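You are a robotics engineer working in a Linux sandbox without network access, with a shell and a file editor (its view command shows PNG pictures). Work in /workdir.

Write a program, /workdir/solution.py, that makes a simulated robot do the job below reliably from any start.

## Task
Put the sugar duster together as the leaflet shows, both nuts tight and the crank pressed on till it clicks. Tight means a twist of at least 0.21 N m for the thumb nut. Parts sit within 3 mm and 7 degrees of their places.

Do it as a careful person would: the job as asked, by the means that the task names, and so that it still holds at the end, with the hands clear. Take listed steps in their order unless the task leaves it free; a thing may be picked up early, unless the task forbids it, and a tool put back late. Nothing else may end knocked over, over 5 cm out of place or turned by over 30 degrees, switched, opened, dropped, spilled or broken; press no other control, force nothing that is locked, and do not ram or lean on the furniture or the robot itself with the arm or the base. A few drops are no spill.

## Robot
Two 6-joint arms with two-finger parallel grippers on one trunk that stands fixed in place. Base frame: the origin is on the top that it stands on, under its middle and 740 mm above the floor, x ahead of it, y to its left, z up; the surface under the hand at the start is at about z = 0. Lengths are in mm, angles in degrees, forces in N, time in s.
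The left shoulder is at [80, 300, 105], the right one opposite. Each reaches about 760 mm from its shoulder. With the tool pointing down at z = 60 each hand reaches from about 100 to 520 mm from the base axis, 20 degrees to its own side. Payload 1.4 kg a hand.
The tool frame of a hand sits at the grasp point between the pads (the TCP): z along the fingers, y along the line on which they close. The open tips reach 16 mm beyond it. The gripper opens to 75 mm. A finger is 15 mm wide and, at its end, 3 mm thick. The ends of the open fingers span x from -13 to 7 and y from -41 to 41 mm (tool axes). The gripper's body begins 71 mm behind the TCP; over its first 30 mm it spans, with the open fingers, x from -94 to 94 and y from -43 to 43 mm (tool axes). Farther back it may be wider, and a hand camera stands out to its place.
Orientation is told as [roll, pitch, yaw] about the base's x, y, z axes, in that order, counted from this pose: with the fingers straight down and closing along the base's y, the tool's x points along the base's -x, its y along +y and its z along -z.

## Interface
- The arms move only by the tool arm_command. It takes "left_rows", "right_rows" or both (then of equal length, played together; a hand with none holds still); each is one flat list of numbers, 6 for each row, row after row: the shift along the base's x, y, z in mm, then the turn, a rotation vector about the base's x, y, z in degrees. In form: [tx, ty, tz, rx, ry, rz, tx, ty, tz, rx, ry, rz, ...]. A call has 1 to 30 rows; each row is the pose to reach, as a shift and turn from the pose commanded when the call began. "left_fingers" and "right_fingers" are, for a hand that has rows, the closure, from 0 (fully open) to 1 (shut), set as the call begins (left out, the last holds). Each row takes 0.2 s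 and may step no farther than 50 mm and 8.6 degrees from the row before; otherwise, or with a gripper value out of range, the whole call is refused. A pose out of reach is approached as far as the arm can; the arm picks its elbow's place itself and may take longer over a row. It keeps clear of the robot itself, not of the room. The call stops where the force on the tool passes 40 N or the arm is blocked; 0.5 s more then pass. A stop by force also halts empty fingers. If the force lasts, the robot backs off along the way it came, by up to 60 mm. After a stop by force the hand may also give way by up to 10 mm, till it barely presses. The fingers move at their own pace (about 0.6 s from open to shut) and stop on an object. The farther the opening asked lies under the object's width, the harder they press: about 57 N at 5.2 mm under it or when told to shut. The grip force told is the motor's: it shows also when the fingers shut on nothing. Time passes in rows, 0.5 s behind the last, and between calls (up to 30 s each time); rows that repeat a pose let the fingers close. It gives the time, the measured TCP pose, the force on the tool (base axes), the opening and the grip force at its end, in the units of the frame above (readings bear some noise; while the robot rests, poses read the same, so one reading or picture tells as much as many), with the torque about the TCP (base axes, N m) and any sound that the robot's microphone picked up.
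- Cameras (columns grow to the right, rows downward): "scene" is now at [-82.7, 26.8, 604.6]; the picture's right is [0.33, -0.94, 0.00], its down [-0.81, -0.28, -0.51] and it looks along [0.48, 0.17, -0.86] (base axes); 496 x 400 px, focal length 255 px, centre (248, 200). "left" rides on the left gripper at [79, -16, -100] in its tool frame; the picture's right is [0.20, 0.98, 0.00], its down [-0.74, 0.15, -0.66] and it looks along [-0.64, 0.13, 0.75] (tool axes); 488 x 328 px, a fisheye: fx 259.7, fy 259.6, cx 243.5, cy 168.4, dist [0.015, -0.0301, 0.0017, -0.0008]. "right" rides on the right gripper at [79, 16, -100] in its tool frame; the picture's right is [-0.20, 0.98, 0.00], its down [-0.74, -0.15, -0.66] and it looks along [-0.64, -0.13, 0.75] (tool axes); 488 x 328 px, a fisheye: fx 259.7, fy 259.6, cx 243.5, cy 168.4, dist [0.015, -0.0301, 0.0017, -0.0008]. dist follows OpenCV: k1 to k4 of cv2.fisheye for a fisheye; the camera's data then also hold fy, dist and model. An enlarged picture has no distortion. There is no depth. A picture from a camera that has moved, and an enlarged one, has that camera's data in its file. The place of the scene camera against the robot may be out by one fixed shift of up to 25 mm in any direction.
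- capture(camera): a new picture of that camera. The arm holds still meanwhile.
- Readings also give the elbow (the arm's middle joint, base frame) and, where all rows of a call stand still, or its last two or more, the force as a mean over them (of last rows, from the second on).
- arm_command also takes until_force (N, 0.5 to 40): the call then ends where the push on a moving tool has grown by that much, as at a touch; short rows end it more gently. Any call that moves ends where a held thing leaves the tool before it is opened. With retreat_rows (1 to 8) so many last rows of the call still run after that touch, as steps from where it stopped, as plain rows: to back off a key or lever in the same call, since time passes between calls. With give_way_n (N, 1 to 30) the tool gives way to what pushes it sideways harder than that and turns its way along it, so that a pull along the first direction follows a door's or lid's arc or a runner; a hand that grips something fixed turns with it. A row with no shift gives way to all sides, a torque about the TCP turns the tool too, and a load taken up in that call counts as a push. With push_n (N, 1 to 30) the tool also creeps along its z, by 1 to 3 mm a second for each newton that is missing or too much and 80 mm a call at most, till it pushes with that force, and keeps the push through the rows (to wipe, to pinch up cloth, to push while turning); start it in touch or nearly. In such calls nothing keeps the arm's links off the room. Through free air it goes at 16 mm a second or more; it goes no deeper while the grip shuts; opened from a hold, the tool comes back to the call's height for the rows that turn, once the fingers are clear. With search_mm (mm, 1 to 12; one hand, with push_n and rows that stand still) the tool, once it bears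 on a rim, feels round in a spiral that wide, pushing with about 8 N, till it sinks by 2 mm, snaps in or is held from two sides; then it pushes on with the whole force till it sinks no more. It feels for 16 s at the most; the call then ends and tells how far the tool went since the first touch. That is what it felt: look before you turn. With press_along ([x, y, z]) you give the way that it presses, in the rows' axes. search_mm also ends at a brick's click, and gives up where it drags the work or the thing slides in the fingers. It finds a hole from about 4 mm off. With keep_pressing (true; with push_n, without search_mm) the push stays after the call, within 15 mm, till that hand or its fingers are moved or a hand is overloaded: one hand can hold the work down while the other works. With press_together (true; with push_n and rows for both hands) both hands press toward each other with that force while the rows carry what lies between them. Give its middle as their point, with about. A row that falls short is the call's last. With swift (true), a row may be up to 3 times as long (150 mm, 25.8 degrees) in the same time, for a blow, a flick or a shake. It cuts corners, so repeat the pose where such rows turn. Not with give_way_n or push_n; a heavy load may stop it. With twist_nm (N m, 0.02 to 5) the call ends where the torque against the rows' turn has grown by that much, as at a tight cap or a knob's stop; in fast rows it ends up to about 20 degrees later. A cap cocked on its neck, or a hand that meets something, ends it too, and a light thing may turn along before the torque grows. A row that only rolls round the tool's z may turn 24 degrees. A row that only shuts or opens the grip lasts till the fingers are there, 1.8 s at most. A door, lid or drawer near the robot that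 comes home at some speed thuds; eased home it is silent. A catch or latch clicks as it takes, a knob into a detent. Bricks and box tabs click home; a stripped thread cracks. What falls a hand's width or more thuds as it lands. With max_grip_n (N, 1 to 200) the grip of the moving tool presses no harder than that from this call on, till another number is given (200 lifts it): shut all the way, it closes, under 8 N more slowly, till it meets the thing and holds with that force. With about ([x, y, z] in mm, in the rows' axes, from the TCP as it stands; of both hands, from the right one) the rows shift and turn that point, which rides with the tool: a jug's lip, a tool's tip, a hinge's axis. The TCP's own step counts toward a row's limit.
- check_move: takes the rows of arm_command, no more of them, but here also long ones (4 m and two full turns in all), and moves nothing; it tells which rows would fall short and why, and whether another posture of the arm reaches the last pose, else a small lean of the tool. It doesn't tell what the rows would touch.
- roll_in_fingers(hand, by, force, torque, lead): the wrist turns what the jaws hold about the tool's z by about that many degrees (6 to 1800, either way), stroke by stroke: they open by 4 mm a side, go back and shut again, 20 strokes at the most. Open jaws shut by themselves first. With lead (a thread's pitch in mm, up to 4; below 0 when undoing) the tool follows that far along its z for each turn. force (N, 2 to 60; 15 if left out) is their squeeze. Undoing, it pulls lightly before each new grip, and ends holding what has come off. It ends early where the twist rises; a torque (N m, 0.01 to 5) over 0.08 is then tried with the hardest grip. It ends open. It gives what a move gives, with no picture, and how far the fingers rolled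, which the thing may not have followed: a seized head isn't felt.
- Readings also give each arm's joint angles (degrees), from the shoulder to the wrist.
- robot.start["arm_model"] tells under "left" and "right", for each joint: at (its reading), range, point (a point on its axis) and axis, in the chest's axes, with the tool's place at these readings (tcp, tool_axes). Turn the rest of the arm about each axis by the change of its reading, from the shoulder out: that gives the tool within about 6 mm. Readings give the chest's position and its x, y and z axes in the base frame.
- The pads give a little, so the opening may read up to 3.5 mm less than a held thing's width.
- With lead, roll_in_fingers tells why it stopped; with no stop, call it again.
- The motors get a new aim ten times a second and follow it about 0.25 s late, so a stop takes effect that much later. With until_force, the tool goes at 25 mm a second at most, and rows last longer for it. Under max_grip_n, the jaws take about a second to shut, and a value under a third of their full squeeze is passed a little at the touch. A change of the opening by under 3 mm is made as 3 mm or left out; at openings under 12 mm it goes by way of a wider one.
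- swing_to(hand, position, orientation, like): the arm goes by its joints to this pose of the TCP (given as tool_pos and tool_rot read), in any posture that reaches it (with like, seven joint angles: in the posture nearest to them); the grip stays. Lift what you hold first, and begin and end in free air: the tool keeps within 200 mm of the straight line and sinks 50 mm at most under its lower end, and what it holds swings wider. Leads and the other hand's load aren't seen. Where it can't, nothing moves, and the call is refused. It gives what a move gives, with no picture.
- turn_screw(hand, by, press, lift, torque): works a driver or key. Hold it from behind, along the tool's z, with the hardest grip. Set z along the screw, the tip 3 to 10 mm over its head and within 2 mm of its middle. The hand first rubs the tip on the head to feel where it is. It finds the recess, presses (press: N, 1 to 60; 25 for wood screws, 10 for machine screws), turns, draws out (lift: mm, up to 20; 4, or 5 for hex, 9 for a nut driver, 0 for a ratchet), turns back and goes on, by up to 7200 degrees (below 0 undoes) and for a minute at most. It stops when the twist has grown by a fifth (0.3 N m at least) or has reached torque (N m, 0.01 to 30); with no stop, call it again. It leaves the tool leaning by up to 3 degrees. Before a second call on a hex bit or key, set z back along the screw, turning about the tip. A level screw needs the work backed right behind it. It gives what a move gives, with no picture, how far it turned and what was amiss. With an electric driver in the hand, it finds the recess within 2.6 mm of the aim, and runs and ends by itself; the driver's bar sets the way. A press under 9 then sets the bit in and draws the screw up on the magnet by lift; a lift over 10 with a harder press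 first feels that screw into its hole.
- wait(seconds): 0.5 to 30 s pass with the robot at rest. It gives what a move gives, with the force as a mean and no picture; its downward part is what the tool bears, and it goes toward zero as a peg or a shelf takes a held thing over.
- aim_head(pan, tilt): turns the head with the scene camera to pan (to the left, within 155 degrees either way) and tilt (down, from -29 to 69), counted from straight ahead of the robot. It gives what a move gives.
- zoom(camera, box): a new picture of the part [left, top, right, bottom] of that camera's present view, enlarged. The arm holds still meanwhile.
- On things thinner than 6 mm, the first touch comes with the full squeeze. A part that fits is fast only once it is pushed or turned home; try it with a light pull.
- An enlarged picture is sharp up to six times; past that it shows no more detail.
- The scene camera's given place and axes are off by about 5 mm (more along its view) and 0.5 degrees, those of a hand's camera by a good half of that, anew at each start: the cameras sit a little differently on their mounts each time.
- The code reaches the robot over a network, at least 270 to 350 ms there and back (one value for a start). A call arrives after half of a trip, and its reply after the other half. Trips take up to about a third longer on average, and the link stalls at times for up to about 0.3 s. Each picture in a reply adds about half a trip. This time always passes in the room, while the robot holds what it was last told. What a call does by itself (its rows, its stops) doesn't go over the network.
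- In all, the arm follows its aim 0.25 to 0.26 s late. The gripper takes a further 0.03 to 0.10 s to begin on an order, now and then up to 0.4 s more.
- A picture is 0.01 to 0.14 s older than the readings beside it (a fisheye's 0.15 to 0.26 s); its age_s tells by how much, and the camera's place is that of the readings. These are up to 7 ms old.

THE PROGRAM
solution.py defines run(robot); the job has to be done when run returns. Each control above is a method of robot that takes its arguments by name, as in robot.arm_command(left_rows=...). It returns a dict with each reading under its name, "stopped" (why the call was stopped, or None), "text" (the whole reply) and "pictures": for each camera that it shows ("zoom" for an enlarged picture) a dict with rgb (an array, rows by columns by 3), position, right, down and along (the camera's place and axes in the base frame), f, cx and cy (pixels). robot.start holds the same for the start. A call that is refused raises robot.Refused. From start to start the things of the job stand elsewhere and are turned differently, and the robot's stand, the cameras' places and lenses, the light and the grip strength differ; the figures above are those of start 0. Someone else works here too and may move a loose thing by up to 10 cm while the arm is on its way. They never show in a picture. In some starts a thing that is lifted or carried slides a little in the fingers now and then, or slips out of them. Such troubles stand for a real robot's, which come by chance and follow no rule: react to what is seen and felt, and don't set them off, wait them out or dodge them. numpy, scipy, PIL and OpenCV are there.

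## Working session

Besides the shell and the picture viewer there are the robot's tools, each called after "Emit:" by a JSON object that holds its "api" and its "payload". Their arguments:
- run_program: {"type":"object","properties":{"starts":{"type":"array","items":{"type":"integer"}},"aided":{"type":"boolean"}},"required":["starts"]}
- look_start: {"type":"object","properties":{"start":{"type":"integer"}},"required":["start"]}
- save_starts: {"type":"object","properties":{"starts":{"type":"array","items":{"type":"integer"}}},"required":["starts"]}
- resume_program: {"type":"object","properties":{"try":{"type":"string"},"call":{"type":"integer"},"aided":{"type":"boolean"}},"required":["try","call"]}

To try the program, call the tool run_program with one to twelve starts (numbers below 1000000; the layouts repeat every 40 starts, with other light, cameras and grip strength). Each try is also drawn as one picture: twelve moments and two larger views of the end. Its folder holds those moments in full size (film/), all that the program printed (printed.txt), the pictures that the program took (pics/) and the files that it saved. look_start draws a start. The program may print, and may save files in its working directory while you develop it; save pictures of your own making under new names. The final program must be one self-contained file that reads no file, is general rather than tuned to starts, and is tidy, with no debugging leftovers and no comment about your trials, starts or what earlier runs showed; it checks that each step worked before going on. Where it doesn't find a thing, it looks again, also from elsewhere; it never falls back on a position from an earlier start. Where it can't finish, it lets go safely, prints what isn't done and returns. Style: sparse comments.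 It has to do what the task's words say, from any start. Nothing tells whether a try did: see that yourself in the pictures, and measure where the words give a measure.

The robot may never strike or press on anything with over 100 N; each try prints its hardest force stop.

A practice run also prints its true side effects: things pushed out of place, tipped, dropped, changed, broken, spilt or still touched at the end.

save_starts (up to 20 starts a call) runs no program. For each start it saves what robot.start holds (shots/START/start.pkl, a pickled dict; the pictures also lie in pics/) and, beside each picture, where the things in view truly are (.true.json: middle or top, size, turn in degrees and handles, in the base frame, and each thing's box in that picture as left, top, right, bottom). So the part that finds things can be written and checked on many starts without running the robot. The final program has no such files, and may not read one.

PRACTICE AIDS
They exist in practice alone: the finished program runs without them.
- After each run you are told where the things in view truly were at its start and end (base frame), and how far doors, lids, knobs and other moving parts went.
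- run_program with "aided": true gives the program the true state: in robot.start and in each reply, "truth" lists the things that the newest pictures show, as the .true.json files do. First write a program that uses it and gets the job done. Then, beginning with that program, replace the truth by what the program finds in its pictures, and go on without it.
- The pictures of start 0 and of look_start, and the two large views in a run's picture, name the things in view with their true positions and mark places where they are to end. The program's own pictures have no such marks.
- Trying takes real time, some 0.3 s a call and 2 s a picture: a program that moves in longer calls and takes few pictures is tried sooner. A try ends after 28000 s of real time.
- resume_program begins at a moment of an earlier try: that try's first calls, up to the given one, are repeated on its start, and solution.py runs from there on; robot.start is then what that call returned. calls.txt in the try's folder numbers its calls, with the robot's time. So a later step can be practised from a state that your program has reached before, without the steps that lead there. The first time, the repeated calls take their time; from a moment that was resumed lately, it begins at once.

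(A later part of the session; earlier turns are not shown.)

```bash
cd /workdir; cat src/e_find.py src/f_calib.py src/g_plan.py src/h_bench.py
```

```text
# ---------------------------------------------------------------- finding parts

@dataclass(eq=False)
class Find:
    thing: Thing
    view: View
    share: float
    count: int


def paint_share(view, kind, R, places):
    shares = [view.lookup(view.painted(colour), view.pixels(P @ R.T + places[:, None]), False).mean(1)
              for colour, P in kind.paint]
    return np.min(shares, axis=0)


def likely_places(view, kind, z, count):
    """Upright poses at which the part's edges and colours agree best with the picture."""
    step = 5 if kind.radius > 60 else 2.5
    yaws = np.arange(0, kind.symmetry, min(20, 700 / kind.radius)) if kind.symmetry else [0]
    u = np.mgrid[0:view.size[0]:step, 0:view.size[1]:step].reshape(2, -1).T
    places = view.ground(u, z + kind.height / 2) - [0, 0, kind.height / 2]
    cells = (u * 3 // view.size) @ [1, 3]
    near = (norm(places[:, :2], axis=1) < 950) & (places[:, 0] > -80)
    closeness = np.maximum(1 - view.edge_maps() / (1.6 * step), 0)
    closeness -= np.array([cv2.blur(layer, (41, 41)) for layer in closeness])
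    rated = []
    for yaw in yaws:
        R, chosen = turn(2, yaw), np.flatnonzero(near)
        chosen = chosen[paint_share(view, kind, R, places[chosen]) > .55]
        for cell in np.unique(cells[chosen]):
            here = places[chosen[cells[chosen] == cell]]
            T = pose(here.mean(0), R)
            P, D = kind.shape.seen(apply(inv(T), view.T[:3, 3]), 3)
            some = np.linspace(0, len(P) - 1, 56).astype(int)
            P, D = P[some] @ R.T, D[some] @ R.T
            score = view.lookup(closeness, view.pixels(P + here[:, None]), 0, view.directions(P + T[:3, 3], D)).mean(1)
            rated += [(score[i], upright(*here[i], yaw)) for i in np.argsort(-score)[:60] if score[i] > .2]
    best = []
    for _, T in sorted(rated, key=lambda entry: -entry[0]):
        if len(best) < count and all(norm((T - other)[:2, 3]) > 16 for other in best):
            best.append(T)
    return best


def find(view, kind, covers=(), heights=.5):
    """The parts of this kind that stand upright in the view."""
    finds, levels = [], {BASE: [0], BRIDGE: [12, 2.5], COLUMN: [4]}.get(kind, [2.5])
    group = [(kind.shape, pose())] + [(HOLDER.shape, pose())] * (kind is COLUMN)
    for T in [T for z in levels for T in likely_places(view, kind, z, 5 if kind in (NUT, COLUMN) else 3)]:
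        doubt = 2 + kind.radius / 20
        cov = spread(doubt, doubt, heights, .15, .15, min(12, 450 / kind.radius) if kind.symmetry else .01)
        match = Fit(view, group, T, cov, covers).best(.8, 2)
        if match.share > .45 and paint_share(view, kind, match.T[:3, :3], match.T[None, :3, 3])[0] > .55:
            finds.append(Find(Thing(kind, match.T), view, match.share, match.count))
    return finds


# ---------------------------------------------------------------- calibration

class Calibration:
    """Fits both arms' errors to their sightings of the base, which stands flat on the table."""

    def __init__(self, arms):
        self.arms, self.sightings, self.places = arms, [], []
        self.x, self.cov = np.zeros(2 * len(ARM_ERRORS)), spread(*ARM_ERRORS, *ARM_ERRORS)

    def base_is_near(self, T):
        self.places.append([*T[:2, 3], yaw_of(T)])
        self.x = np.r_[self.x, self.places[-1]]
        self.solve()

    def base(self):
        return upright(*self.x[-3:-1], 0, self.x[-1])

    def expect(self, arm, q, place):
        """The base as the camera should see it, the unknowns that bear on that, and its slopes by them."""
        n = len(ARM_ERRORS)
        index = np.r_[n * self.arms.index(arm) + np.arange(n), 2 * n + 3 * place + np.arange(3)]
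        seen = [inv(arm.camera(q, v[:n])) @ upright(*v[n:-1], 0, v[-1])
                for v in self.x[index] + np.r_[np.zeros((1, n + 3)), .01 * np.eye(n + 3)]]
        return seen[0], index, np.array([logm(inv(seen[0]) @ T) for T in seen[1:]]).T / .01

    def solve(self):
        centre = np.r_[np.zeros(2 * len(ARM_ERRORS)), np.ravel(self.places)]
        prior = np.r_[ARM_ERRORS, ARM_ERRORS, [18, 18, 2] * len(self.places)] ** -2.
        for _ in range(3):
            H, b = np.diag(prior), prior * (centre - self.x)
            for arm, q, place, T, weight in self.sightings:
                expected, index, J = self.expect(arm, q, place)
                e = logm(inv(expected) @ T)
                H[np.ix_(index, index)] += J.T @ weight @ J
                b[index] += J.T @ weight @ e
            self.cov = inv(H)
            self.x = self.x + self.cov @ b
        for arm, errors in zip(self.arms, self.x[:2 * len(ARM_ERRORS)].reshape(2, -1)):
            arm.errors = errors

    def sight(self, arm, view, covers):
        """Adds the view if the base is found in it where it can be."""
        place = len(self.places) - 1
        expected, index, J = self.expect(arm, arm.q, place)
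        floor = spread(.4, .4, .4, .08, .08, .08)
        cov = J @ self.cov[np.ix_(index, index)] @ J.T + 4 * floor
        match = Fit(view, [(BASE.shape, pose())], view.T @ expected, 2 * cov, covers).best(.8, 6)
        T = inv(view.T) @ match.T
        e = logm(inv(expected) @ T)
        if match.share < .7 or match.count < 150 or e @ np.linalg.solve(cov, e) > 40:
            return False
        weight = inv(inv(match.information + 1e-6 * np.eye(6)) + floor)
        self.sightings.append((arm, arm.q, place, T, weight))
        self.solve()
        return True


# ---------------------------------------------------------------- keeping clear

def finger_points():
    top, points = finger(1), []
    for k in np.linspace(0, 2, 15):
        i = min(int(k ** 1.5 / 2 ** .5), 1)
        ring = top[4 * i:4 * i + 4] + (k ** 1.5 / 2 ** .5 - i) * (top[4 * i + 4:4 * i + 8] - top[4 * i:4 * i + 4])
        for a, b in ((0, 2), (1, 3)):
            points += list(np.linspace(ring[a], ring[b], 2 + int(norm(ring[a] - ring[b]) / 14)))
    return np.array(points)


FINGER_POINTS = finger_points()
HAND_BALLS = np.array([(x, y, -78, 23) for x in (-80, -56, -32, -8) for y in (-28, 0, 28)]
                      + [(-44, 0, -115, 36), (-44, 0, -160, 40), (-82, 0, -105, 22)])
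CAMERA_BALLS = np.array([(86, -17, -109, 23)] + [(x, -12, -115, 13) for x in (-5, 15, 35, 55)])
RISES = [(0, 0), (-4, -2), (-2, -8), (-8, -4), (0, -18), (-14, -5), (-12, -14), (0, -35), (-24, -4), (-24, -18),
         (-12, -35), (-40, 0), (-40, -20)]  # of shoulder and elbow
PEDESTAL = Hull(np.r_[corners(24, 110, 0), corners(24, 110, 56), corners(54, 54, 62)])


def hand_balls(arm, T, opening, load=None):
    """The hand at this pose, and the points of its load, as rows of centre and radius."""
    fingers = np.c_[FINGER_POINTS + [0, opening / 2, 0], np.zeros(len(FINGER_POINTS))]
    hand = [fingers, fingers * [1, -1, 1, 1], HAND_BALLS, CAMERA_BALLS * [1, arm.side, 1, 1]]
    hand = np.vstack(hand if load is None else hand + [np.c_[load, np.zeros(len(load))]])
    return np.c_[apply(T, hand[:, :3]), hand[:, 3]]


def link_balls(arm, q):
    _, P, hinges = arm.chain(q + arm.errors[:6])
    centres = [*np.linspace(P[2], P[3], 6), P[4] + 62 * arm.side * hinges[4] + .3 * (P[3] - P[4])]
    return np.c_[centres + arm.errors[6:9], np.full(len(centres), 50)]


def balls(arm, q, opening, load=None):
    return np.r_[hand_balls(arm, arm.tool(q), opening, load), link_balls(arm, q)]


def own_gap(arm, q, opening):
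    """How much nearer to its upper arm and to either shoulder the robot would let the hand come."""
    if q[2] < 115 and q[0] < 55:
        return 99
    T, P, _ = arm.chain(q)
    hand, along = hand_balls(arm, T, opening), (P[2] - P[1]) / 264
    side = np.array([1, np.sign(T[1, 3]) * arm.side, 1])
    C = hand[:, :3] - P[1]
    gaps = [norm(hand[:, :3] * side - P[1], axis=1) - 49, PEDESTAL.distance(hand[:, :3] * side - arm.root[:3, 3]),
            norm(C - np.outer(np.clip(C @ along, 0, 264), along), axis=1) - 40]
    return (gaps - .7 * hand[:, 3]).min()


def clearances(sets, things, most=20):
    """The least distance of each set of balls to the table and to each of the things."""
    B = np.array(sets)
    flat = B.reshape(-1, 4)
    gaps = np.full((len(things) + 1, len(flat)), float(most))
    gaps[0] = np.minimum(flat[:, 2] - flat[:, 3], most)
    for gap, thing in zip(gaps[1:], things):
        box = thing.box()
        low, high = box.min(0) - most, box.max(0) + most
        near = np.flatnonzero(((flat[:, :3] + flat[:, 3:] > low) & (flat[:, :3] - flat[:, 3:] < high)).all(1))
        if len(near):
            gap[near] = np.minimum(thing.distance(flat[near, :3]) - flat[near, 3], most)
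    return gaps.reshape(len(gaps), *B.shape[:2]).min(2).T


def stance_costs(arm, stances, openings, things):
    """What speaks against each stance: tool poses to pass through, with the fingers working at the first."""
    costs = np.full(len(stances), np.inf)
    joints = [[arm.joints(T, exact=False) for T in stance] for stance in stances]
    leeway = np.array([min(arm.leeway(q) for q in qs) for qs in joints])
    own = np.array([min(own_gap(arm, q, openings[1]) for q in qs) if spare > 3 else 0 for qs, spare in zip(joints, leeway)])
    able = np.flatnonzero(own > 7)
    if len(able):
        sweep = np.linspace(*openings, 4)[:-1]
        gaps = clearances([np.vstack([hand_balls(arm, T, openings[1]) for T in stances[i]]
                                     + [hand_balls(arm, stances[i][0], opening) for opening in sweep]
                                     + [link_balls(arm, joints[i][0])]) for i in able], things)
        first = np.array([joints[i][0] for i in able])
        costs[able] = (np.where(gaps.min(1) > .8, .25 * (np.maximum(8 - gaps, 0) ** 2).sum(1), np.inf)
                       + .08 * np.maximum(14 - leeway[able], 0) ** 2 + .08 * np.maximum(22 - own[able], 0) ** 2
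                       + .03 * np.abs(first[:, 4] - 90) + .01 * np.abs(first[:, 5]))
    return costs


def steps(a, b):
    n = int(np.ceil(np.abs((b - a) / [3.5, 3.5, 4, 6, 6, 8]).max()))
    return list(np.linspace(a, b, n + 1)[1:])


def route(arm, start, goal, things, load=None, wanted=16):
    """Joint angles from the start to the goal, rising no more than the things ask for, and their least gap."""
    options = []
    for shoulder, elbow in RISES:
        rise = np.array([0, shoulder, elbow, -shoulder - elbow, 0, 0])
        high = [np.clip(q + rise, np.minimum(LOWEST + 4, q), np.maximum(HIGHEST - 4, q)) for q in (start, goal)]
        for way in high, [high[0], goal], [start, high[1]]:
            stops, path = [start, *way, goal], [start]
            for a, b in zip(stops, stops[1:]):
                path += steps(a, b)
            gaps = clearances([balls(arm, q, arm.opening, load) for q in path], things).min(1)
            gaps = np.minimum(gaps, [min(own_gap(arm, q, arm.opening) - 4, 10 * arm.leeway(q)) for q in path])
            between = gaps[1:-1].min(initial=99)
            options.append((between - min(wanted, gaps[0] - 1, gaps[-1] - 1), between - min(gaps[0] - 1, 0), path[1:]))
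            if options[-1][0] >= 0:
                return path[1:], options[-1][1]
    _, gap, path = max(options, key=lambda option: option[0])
    return path, gap


# ---------------------------------------------------------------- the bench

FOLDED, PARKED = np.array([0., -30, 105, 10, 90, 0]), np.array([0., -30, 105, -60, 90, 0])
KIT = [RING, PAN, GRID, COLUMN, COLUMN, BRIDGE, NUT, NUT, COLLAR, TUBE, CUP, PADDLE, LID, BUSH, CRANK]
HEAD_AIMS = [(0, 47), (30, 47), (-30, 47), (-38, 68), (0, 68), (38, 68), (52, 47), (-52, 47)]
TRAY_SPOTS = [(40, 0), (-50, 60)]
HIDDEN_SPOTS = [(85, 90), (40, 290), (150, -10), (300, 260), (0, 420), (480, 150), (330, -50), (130, -220)]


def parked(arm):
    return np.abs(arm.q - PARKED).max() < 8


class Bench:
    """What is known of the things on the table, and the ways to look at them."""

    def __init__(self, robot):
        self.robot = robot
        self.arms = [Arm(robot, 'left'), Arm(robot, 'right')]
        self.calibration, self.head_shift = Calibration(self.arms), np.zeros(3)
        self.trunk = [Thing(POST, pose())] + [Thing(SHOULDER, arm.root) for arm in self.arms]
        self.base, self.room, self.load, self.last, self.tries = None, None, None, None, 0
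        self.loose, self.built, self.trays, self.holders, self.views = [], [], {}, [], []

    def furniture(self):
        return [*self.trays.values(), *self.holders, *([self.room] if self.room else [])]

    def things(self):
        return self.trunk + self.furniture() + self.loose + self.built

    def grounded(self, thing):
        """The thing's pose without the error in height and lean that a sighting leaves."""
        ground = {BRIDGE: 12}.get(thing.kind, self.ground_at(thing.T))
        return upright(*thing.T[:2, 3], ground, yaw_of(thing.T)) if abs(thing.T[2, 3] - ground) < 7 else thing.T

    def covers(self, arm=None, but=()):
        near = self.loose + self.built + self.holders + ([self.load.thing] if self.load else [])
        return (arm.fingers() if arm else []) + [t.item() for t in near if t not in but]

    def move_assembly(self, T):
        shift = T @ inv(self.base.T)
        for thing in self.built:
            thing.T = shift @ thing.T

    def park(self, arm):
        if not parked(arm):
            arm.follow(route(arm, arm.q, FOLDED, self.things())[0] + steps(FOLDED, PARKED), learn=False)
        if arm.adrift:
            arm.anchor()

    def park_idle(self):
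        for arm in self.arms:
            if not self.load or arm is not self.load.plan.arm:
                self.park(arm)

    def travel(self, arm, q, **options):
        self.park(self.arms[1 - self.arms.index(arm)])
        if arm.adrift and not self.load:
            self.park(arm)
        load = self.load and apply(self.load.T, self.load.thing.kind.shape.outline(np.array([0, 0, 999]), 12)[0])
        start = FOLDED if parked(arm) else arm.q
        path, gap = route(arm, start, q, self.things(), load)
        if gap < 0:
            raise Trouble('there is no clear way for the arm')
        arm.follow(steps(arm.q, start) + path or [q], hold=3, **options)

    def head_view(self, pan, tilt):
        self.robot.aim_head(pan=float(pan), tilt=float(tilt))
        picture = self.robot.zoom(camera='scene', box=[149, 120, 347, 280])['pictures']['zoom']
        R = axes(picture['right'], picture['down'], picture['along'])
        return View(picture, pose(self.head_shift + picture['position'], R))

    def vantages(self, arm, point, count):
        """Postures well over the table from which the hand camera has the point in view, lower ones if need be."""
        rng, options = np.random.default_rng(len(self.calibration.sightings) + self.tries), []
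        heading = np.degrees(np.arctan2(*(point - arm.root[:3, 3])[1::-1]))
        for width, floor in [(60, 160)] * 2000 + [(120, 130)] * 6000:
            R = tool_axes(heading + rng.uniform(-width, width), rng.uniform(-5, 45)) @ turn(2, rng.uniform(-width, width))
            sight = R @ [rng.uniform(-.45, -.2), rng.uniform(-width, width) / 300, .94] * rng.uniform(240, 420)
            q = arm.joints(pose(point - sight - R @ arm.mount[:3, 3], R), exact=False)
            if arm.leeway(q) < 5 or abs(q[4] - 90) > 55 or abs(q[0]) > 100:
                continue
            upper_arm = np.linspace(arm.root[:3, 3], arm.chain(q)[1][2], 8)
            blocked = norm(np.linspace(point, point - sight, 12)[:, None] - upper_arm, axis=2).min() < 75
            hand = balls(arm, q, 75)
            if (not blocked and hand[:, 2].min() > floor and own_gap(arm, q, 75) > 20
                    and clearances([hand], self.things(), 40).min() > 39):
                options.append(q)
                if len(options) == count:
                    break
        return options

    def visit(self, arm, options):
        """Goes to the first of the postures that has a clear way, and gives its number."""
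        for i, q in enumerate(options[:6]):
            try:
                self.travel(arm, q, opening=75)
                return i
            except Trouble:
                self.park(arm)

    def stand_over(self, arm, point):
        def cost(q):
            return norm(q - arm.q) / 200 + arm.camera(q)[2, 2] + norm(arm.camera(q)[:2, 3] - point[:2]) / 150
        return self.visit(arm, sorted(self.vantages(arm, point, 25), key=cost)) is not None

    def hand_views(self, arm, point, radius):
        return [arm.look(point + corners(radius * .7, radius * .7, 10))] if self.stand_over(arm, point) else []

    def nearest_first(self, point):
        return sorted(self.arms, key=lambda arm: norm(arm.root[:3, 3] - point))

    def calibrate(self, arm):
        """Sights the base from six postures that differ as much as they can."""
        options, seen = self.vantages(arm, self.base.T[:3, 3], 80), []
        for _ in range(min(len(options), 12)):
            middle = np.mean(options, axis=0)
            options.sort(key=lambda q: -norm(q - seen, axis=1).min() if seen else norm(q - middle))
            choice = self.visit(arm, options)
            if choice is None:
                break
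            q = options.pop(choice)
            view = arm.look(apply(self.calibration.base(), corners(125, 75, 14)), .08 if seen else .2)
            if self.calibration.sight(arm, view, arm.fingers()):
                seen.append(q)
            elif self.follow_base():
                self.calibration.base_is_near(self.base.T)
            if len(seen) == 6:
                break
        if len(seen) < 4:
            raise Trouble('the base was not found by the hand camera')

    def head_view_of(self, point):
        x, y, z = point - [-60, 0, 620]
        return self.head_view(np.degrees(np.arctan2(point[1], point[0] + 10)), min(68, np.degrees(np.arctan2(-z, np.hypot(x, y)))))

    def assembly(self):
        """The built parts in the base's frame. Those of the hopper have too much play to go by their edges."""
        return [(t.kind.shape if i <= KIT.index(COLLAR) else Shape(t.kind.shape.solids), inv(self.base.T) @ t.T)
                for i, t in enumerate(self.built)]

    def head_on_base(self):
        self.park_idle()
        view, matches = self.head_view_of(self.base.T[:3, 3]), []
        for T in [self.base.T] + likely_places(view, BASE, 0, 4):
            T = upright(*T[:2, 3], 0, yaw_of(self.base.T) + wrap(yaw_of(T) - yaw_of(self.base.T), 180))
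            matches.append(Fit(view, self.assembly(), T, spread(8, 8, 1, .15, .15, 3)).best())
        return view, max(matches, key=lambda match: match.share * match.count)

    def follow_base(self):
        """Looks for the base with the head, and tells whether it has been moved."""
        _, best = self.head_on_base()
        shift = logm(inv(self.base.T) @ best.T)
        log('follow base %.2f/%d' % (best.share, best.count), shift)
        if best.share < .6 or norm(shift[:2]) < 10 and abs(shift[5]) < 3:
            return False
        self.move_assembly(upright(*best.T[:2, 3], 0, yaw_of(best.T)))
        return True

    def missing(self):
        kinds = list(KIT)
        for thing in self.loose + self.built[1:] + ([self.load.thing] if self.load else []):
            kinds.remove(thing.kind)
        return kinds

    def take_stock(self, views, arm=None):
        """Adds the missing parts that the views show."""
        finds = [f for view in views for kind in set(self.missing()) for f in find(view, kind, self.covers(arm))]
        self.views += views
        for f in sorted(finds, key=lambda f: -f.share * min(f.count, 32) - .01 * f.count):
            thing, middle = f.thing, f.thing.T[None, :3, 3] + [0, 0, 6]
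            taken = any(norm((t.T - thing.T)[:2, 3]) < 24 for t in self.loose)
            inside = any(t.distance(middle)[0] < 4 for t in self.trunk + self.built + [self.room] if t)
            if f.share > .6 and f.count > 24 and thing.kind in self.missing() and not taken and not inside:
                self.loose.append(thing)
                log('found', thing.kind.name, thing.T[:3, 3], '%.2f/%d' % (f.share, f.count))
                self.furnish(thing)

    def furnish(self, thing):
        """The bridge shows where its tray and the leaflet are, and so do the columns in their holders."""
        if thing.kind is BRIDGE:
            T = facing_away(upright(*thing.T[:2, 3], 0, yaw_of(thing.T) + 90)) @ pose((-118, 0, 0))
            if not self.room or norm(logm(inv(self.room.T) @ T) * [1, 1, 0, 0, 0, 3]) < 15:
                self.room, self.trays[HOPPER_TRAY] = Thing(ROOM, T), Thing(HOPPER_TRAY, T)
        if thing.kind is COLUMN and len(self.holders) < 2:
            self.holders.append(Thing(HOLDER, upright(*thing.T[:2, 3], 4, yaw_of(thing.T))))
            if len(self.holders) == 2:
                a, b = (t.T[:2, 3] for t in self.holders)
                T = facing_away(upright(*(a + b) / 2, 0, np.degrees(np.arctan2(*(a - b)[::-1])) + 90))
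                self.trays[PAN_TRAY] = Thing(PAN_TRAY, T @ pose((-125, 72.5, 0)))

    def see_tray(self, tray, views, doubt, arm=None):
        cov = spread(doubt, doubt, .5, .02, .02, doubt / 3)
        matches = [Fit(view, [(tray.kind.shape, pose())], tray.T, cov, self.covers(arm)).best(.7, 2) for view in views]
        best = max(matches, key=lambda match: match.share * match.count)
        log('  tray %.2f/%d' % (best.share, best.count), logm(inv(tray.T) @ best.T))
        if best.share > .45 and best.count > 30:
            tray.T = upright(*best.T[:2, 3], 0, yaw_of(best.T))

    def ground_at(self, T):
        """The height of what lies under this place: a tray's floor or the table."""
        on_tray = any((np.abs(apply(inv(t.T), T[:3, 3])[:2]) < TRAY_SIZES[kind]).all() for kind, t in self.trays.items())
        return 4 if on_tray else 0

    def search(self):
        """Looks with the hands at the trays and at the places that the head may not see, till no part is missing."""
        spots = [(self.nearest_first(tray.T[:3, 3])[0], apply(tray.T, [x, y, 0]))
                 for x, y in TRAY_SPOTS for tray in self.trays.values()]
        spots += [(arm, apply(arm.root, [x, y * arm.side, 0])) for x, y in HIDDEN_SPOTS for arm in self.arms]
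        for arm, point in spots:
            wanted = {kind in (RING, PAN, GRID, COLUMN, NUT) for kind in self.missing()}
            if (arm.side > 0) in wanted and not (self.room and self.room.distance(point[None])[0] < 60):
                log('search', arm.hand, point)
                self.take_stock(self.hand_views(arm, point, 170), arm)

    def settle(self):
        self.views = []
        for thing in self.loose:
            thing.T = self.grounded(thing)

    def look_again(self, point):
        """Looks for the missing parts near the point first, then everywhere."""
        self.park_idle()
        self.take_stock([self.head_view_of(point)])
        for arm in self.nearest_first(point):
            if self.missing():
                self.take_stock(self.hand_views(arm, point * [1, 1, 0], 150), arm)
        if self.missing():
            self.park_idle()
            self.take_stock([self.head_view(*aim) for aim in HEAD_AIMS])
            self.search()
        self.settle()

    def survey(self):
        self.park_idle()
        for aside, up in (0, 0), (14, 8), (-14, 14):
            views = [self.head_view(pan + aside, tilt - up) for pan, tilt in HEAD_AIMS]
            finds = [f for view in views for f in find(view, BASE, heights=12) if f.share > .65]
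            if finds:
                break
        else:
            raise Trouble('the base was not found')
        T = max(finds, key=lambda f: f.share * f.count).thing.T
        self.base = Thing(BASE, upright(*T[:2, 3], 0, yaw_of(T)))
        self.built, self.head_shift[2] = [self.base], -T[2, 3]
        for view in views:
            view.T = raised(view.T, -T[2, 3])
        self.take_stock(views)
        self.calibration.base_is_near(self.base.T)
        for arm in self.arms:
            self.calibrate(arm)
        shift = pose((self.calibration.base() - self.base.T)[:3, 3])
        log('shift', shift[:3, 3], self.head_shift)
        self.base.T, self.head_shift = self.calibration.base(), self.head_shift + shift[:3, 3]
        for thing in self.loose + self.furniture() + views:
            thing.T = shift @ thing.T
        for thing, arm in zip(self.trunk[1:], self.arms):
            thing.T = arm.root @ expm(arm.errors[6:12])
        self.trunk[0].T = pose(np.mean([arm.errors[6:9] for arm in self.arms], axis=0))
        self.search()
        for tray in self.trays.values():
            self.see_tray(tray, self.views, 6)
        self.settle()
```

```bash
cd /workdir; cat src/i_hands.py
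```

```text
# ---------------------------------------------------------------- picking up and putting down

TILTS = (15, 8, 22, 0, 27, 31, 35, 39, -8, 43, 45.5, 48, -16, -24, -31)


@dataclass
class Target:
    """Poses at which a part may end, and those relative to its end that it has to pass."""
    seats: list
    passes: list


@dataclass
class Plan:
    cost: float
    arm: Arm
    grip: Grip
    tool: np.ndarray  # in the frame of the part
    opening: float
    pick_turn: float
    seat: np.ndarray

    def hold(self, thing):
        """The part's pose, turned by its symmetry as the hand is to take it."""
        return upright(*(apply(thing.T, self.grip.at) - self.grip.at), yaw_of(thing.T) + self.pick_turn)


@dataclass
class Load:
    thing: Thing
    plan: Plan
    origin: np.ndarray
    T: np.ndarray  # in the frame of the tool

    def held(self):
        return max(self.plan.grip.width - 7, 3) < self.plan.arm.opening < self.plan.grip.width + 1


def turns(kind):
    return np.arange(0, 360, kind.symmetry or 15)


def hover_height(kind, grip):
    return kind.height - grip.at[2] + 26


class Hands(Bench):
    def __init__(self, robot):
        super().__init__(robot)
        self.trying, self.failed = None, []  # tool poses of grips

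    def plan(self, thing, target, arms, staying=0):
        """The best way for one hand to take the thing to the target."""
        kind, best, stand = thing.kind, None, self.grounded(thing)
        others = [t for t in self.things() if t.kind.shape is not kind.shape or norm((t.T - thing.T)[:3, 3]) > 1]
        for arm, grip, tilt in itertools.product(arms, kind.grips, TILTS):
            for azimuth in grip.azimuths:
                G = grip.tool(azimuth, tilt)
                cost = grip.price + .12 * abs(tilt - 15) + 1.2 * max(tilt - 39, 0) + .05 * abs(wrap(azimuth, 180))
                if best and cost > best.cost or tilt < 8 and azimuth % 180:
                    continue
                place = stance_costs(arm, [[S @ P @ G for P in target.passes] for S in target.seats],
                                     (grip.width, min(grip.width + 9, 75)), others)
                cost += place.min()
                for room, price in ((18, 0), (9, 5)):
                    if cost + price >= (best.cost if best else np.inf):
                        break
                    opening, up = min(grip.width + room, 75), hover_height(kind, grip)
                    stances = [[raised(spun(stand, a) @ G, h) for h in (0, up / 2, up)] for a in turns(kind)]
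                    pick = stance_costs(arm, stances, (grip.width, opening), others) + cost + price
                    pick += [sum(12 * (norm(logm(inv(T) @ s[0])) < 22) for T in self.failed) for s in stances]
                    pick += staying * np.array([min(norm(logm(inv(arm.tool()) @ s[2])[3:]), 30) for s in stances])
                    if pick.min() < (best.cost if best else np.inf):
                        best = Plan(pick.min(), arm, grip, G, opening, turns(kind)[pick.argmin()], target.seats[place.argmin()])
        return best

    def spot(self, arm, view, thing, doubt):
        """Corrects a standing thing's pose by the view, and tells whether it is there."""
        cov = spread(doubt, doubt, 1.5, .3, .3, thing.kind.yaw_doubt(doubt))
        match = Fit(view, [(thing.kind.shape, pose())], thing.T, cov, self.covers(arm, [thing])).best()
        log('  spot', thing.kind.name, '%.2f/%d' % (match.share, match.count), logm(inv(thing.T) @ match.T))
        if match.share > .5 and match.count > 25:
            thing.T = match.T
            return True
        return False

    def look_round(self, arm, thing):
        """Corrects the poses of the thing, its neighbours and its tray."""
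        view = arm.look(thing.box(45))
        if not self.spot(arm, view, thing, 7):
            self.loose.remove(thing)
            raise Trouble(f'the {thing.kind.name} is not where it was seen')
        self.furnish(thing)
        for other in self.loose:
            if other is not thing and norm((other.T - thing.T)[:2, 3]) < other.kind.radius + thing.kind.radius + 45:
                self.spot(arm, view, other, 4)
        for tray in self.trays.values():
            if tray.distance(thing.T[None, :3, 3])[0] < thing.kind.radius + 45:
                self.see_tray(tray, [view], 3, arm)

    def hover(self, thing, plan):
        up = hover_height(thing.kind, plan.grip)
        self.travel(plan.arm, plan.arm.joints(raised(plan.hold(thing), up) @ plan.tool), opening=plan.opening)

    def close_in(self, thing, plan):
        """Comes down from the hover till the open fingers stand round the thing."""
        arm, kind, G = plan.arm, thing.kind, inv(plan.tool)
        up, weights = hover_height(kind, plan.grip), [.6, .6, .6, .4, .4, .5 if kind.symmetry else .1]
        arm.slide(raised(plan.hold(thing), up - 15) @ plan.tool, 4)
        if not self.spot(arm, arm.look(thing.box(6)), thing, 2):
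            raise Trouble(f'the {kind.name} is not where it was seen')
        arm.approach(G, raised(plan.hold(thing), up - 19), weights, 2)
        if up > 30:
            arm.slide(raised(plan.hold(thing), 5) @ plan.tool, 5)
        arm.approach(G, plan.hold(thing), weights)
        log('  at grip', arm.miss(G, plan.hold(thing)))

    def take(self, thing, target, plan):
        """Picks the thing up, by the plan or one that is better after a close look."""
        self.last, self.trying = thing, plan.hold(thing) @ plan.tool
        self.hover(thing, plan)
        self.look_round(plan.arm, thing)
        plan = self.plan(thing, target, [plan.arm], .2)
        if not plan:
            raise Trouble(f'the {thing.kind.name} cannot be taken as planned')
        arm, kind = plan.arm, thing.kind
        self.trying = plan.hold(thing) @ plan.tool
        log(kind.name, arm.hand, 'cost %.1f' % plan.cost, 'tilt %.0f' % lean_of(plan.tool @ pose(R=DOWN)), plan.opening, arm.reply['time_s'])
        if norm(logm(inv(arm.tool()) @ self.trying)[3:]) > 5 or abs(arm.opening - plan.opening) > 3:
            self.hover(thing, plan)
        self.close_in(thing, plan)
        origin = spun(thing.T, plan.pick_turn)
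        twist = yaw_of(inv(origin) @ arm.tool() @ inv(plan.tool)) if kind.flats else 0
        load = Load(thing, plan, origin, inv(arm.tool()) @ spun(origin, twist))
        arm.grip(0, max_grip_n=kind.squeeze)
        log('  opening', arm.opening, plan.grip.width)
        if not load.held():
            arm.grip(plan.opening, max_grip_n=200)
            raise Trouble(f'the {kind.name} was not caught')
        self.load = load
        self.loose.remove(thing)
        arm.slide(raised(arm.tool(), 32 if thing.T[2, 3] < 13 else max(32, target.passes[1][2, 3])), 5)
        self.see_load(2)

    def see_load(self, doubt=1., view=None):
        """Corrects the load's pose in the hand, where it may have slid."""
        load, arm, kind = self.load, self.load.plan.arm, self.load.thing.kind
        load.thing.T, squashed = arm.tool() @ load.T, np.diag([1 + kind.squash / 2, 1 - kind.squash, 1, 1])
        for doubt, view in (doubt, view), (6, None):
            if not load.held():
                break
            view = view or arm.look(load.thing.box(2 + 3 * doubt))
            cov = spread(*[1.5 * doubt] * 3, doubt, 1.5 * doubt, .1 if kind.flats else kind.yaw_doubt(1.5 * doubt))
            match = Fit(view, [(kind.shape, squashed)], load.thing.T, cov, self.covers(arm, [load.thing])).best(.7, 5)
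            log('  load %.2f/%d' % (match.share, match.count), logm(inv(load.thing.T) @ match.T))
            if match.share > .55:
                load.thing.T, load.T = match.T, inv(arm.tool()) @ match.T
                return
        raise Trouble(f'the {kind.name} has slipped')

    def let_go(self, thing, plan):
        plan.arm.relax(min(plan.grip.width + 9, 75))
        plan.arm.slide(raised(plan.arm.tool(), hover_height(thing.kind, plan.grip) - 8), 5)

    def free_spots(self, kind):
        """Bare places between the arms, those within easy reach of both first."""
        self.park_idle()
        view, spots = self.head_view(0, 60), []
        for x, y in itertools.product(range(130, 480, 20), range(-260, 261, 20)):
            T = upright(x, y, self.ground_at(upright(x, y, 0)))
            disc = np.vstack([Thing(kind, T).box(border)[::2] for border in np.linspace(-kind.radius, 20, 6)])
            room = min(t.distance(disc + [0, 0, 4]).min() for t in self.things())
            if room > 3 and view.inside(view.pixels(disc)).all():
                cost = max(norm((T - arm.root)[:2, 3]) for arm in self.arms) - 2 * min(room, 20)
                spots.append((cost, T, view.tints(disc)))
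        usual = {z: np.median(np.vstack([tints for _, T, tints in spots if T[2, 3] == z]), axis=0)
                 for z in {T[2, 3] for _, T, _ in spots}}
        return [T for _, T, tints in sorted(spots, key=lambda spot: spot[0])
                if np.mean(norm(tints - usual[T[2, 3]], axis=1) < .1) > .95]

    def relay(self, thing, target):
        """Sets the thing down where a hand can take it on to its seat."""
        kind, tried = thing.kind, []
        for spot in self.free_spots(kind):
            if len(tried) > 11 or any(norm((spot - T)[:2, 3]) < 45 for T in tried):
                continue
            tried.append(spot)
            self.loose.remove(thing)
            rests = [spun(spot, a) for a in range(0, kind.symmetry or 1, 30)]
            onward = [self.plan(Thing(kind, T), target, self.arms) for T in rests]
            self.loose.append(thing)
            rest = Target([spun(T, a) for T, plan in zip(rests, onward) if plan and plan.cost < 25 for a in turns(kind)],
                          [pose(), pose((0, 0, 24))])
            plan = rest.seats and self.plan(thing, rest, self.arms)
            if plan:
                log('relay', kind.name, spot[:3, 3])
                self.take(thing, rest, plan)
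                return self.put_down(self.load.plan.seat)
        raise Trouble(f'no hand can take the {kind.name} to its place')

    def put_down(self, T):
        load, arm = self.load, self.load.plan.arm
        self.travel(arm, arm.joints(raised(T, 24) @ inv(load.T)))
        try:
            self.see_load()
        except Trouble:
            if not load.held():
                raise
        arm.slide(raised(T, 6) @ inv(load.T), 4)
        arm.approach(load.T, raised(T, 3), [.1, .1, .3, .5, .5, .05], 2)
        arm.slide(raised(T, -3) @ inv(load.T), 2, learn=False)
        log('  put down', arm.miss(load.T, T))
        load.thing.T, self.load = T, None
        self.loose.append(load.thing)
        self.let_go(load.thing, load.plan)
        self.spot(arm, arm.look(load.thing.box(8)), load.thing, 3)

    def set_aside(self):
        """Puts the load back where it came from, or else on a bare place."""
        load, arm, kind = self.load, self.load.plan.arm, self.load.thing.kind
        for back in [True, False] if kind is not COLUMN and load.origin[2, 3] < 13 else [False]:
            spots = [load.origin] if back else self.free_spots(kind)[:40]
            rests = [spun(upright(*T[:3, 3], yaw_of(T)), a) for T in spots for a in turns(kind)]
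            costs = stance_costs(arm, [[raised(T, h) @ inv(load.T) for h in (1, 24)] for T in rests],
                                 (arm.opening, min(arm.opening + 10, 75)), self.things())
            if np.isfinite(costs).any():
                return self.put_down(rests[costs.argmin()])
        raise Trouble(f'there is no place to put the {kind.name} down')

    def fetch(self, thing, target):
        """Gets the thing into a hand that can bring it to the target."""
        plan = self.plan(thing, target, self.arms)
        if not plan:
            self.relay(thing, target)
            plan = self.plan(thing, target, self.arms)
        if not plan:
            raise Trouble(f'no hand can take the {thing.kind.name} to its place')
        self.take(thing, target, plan)
```

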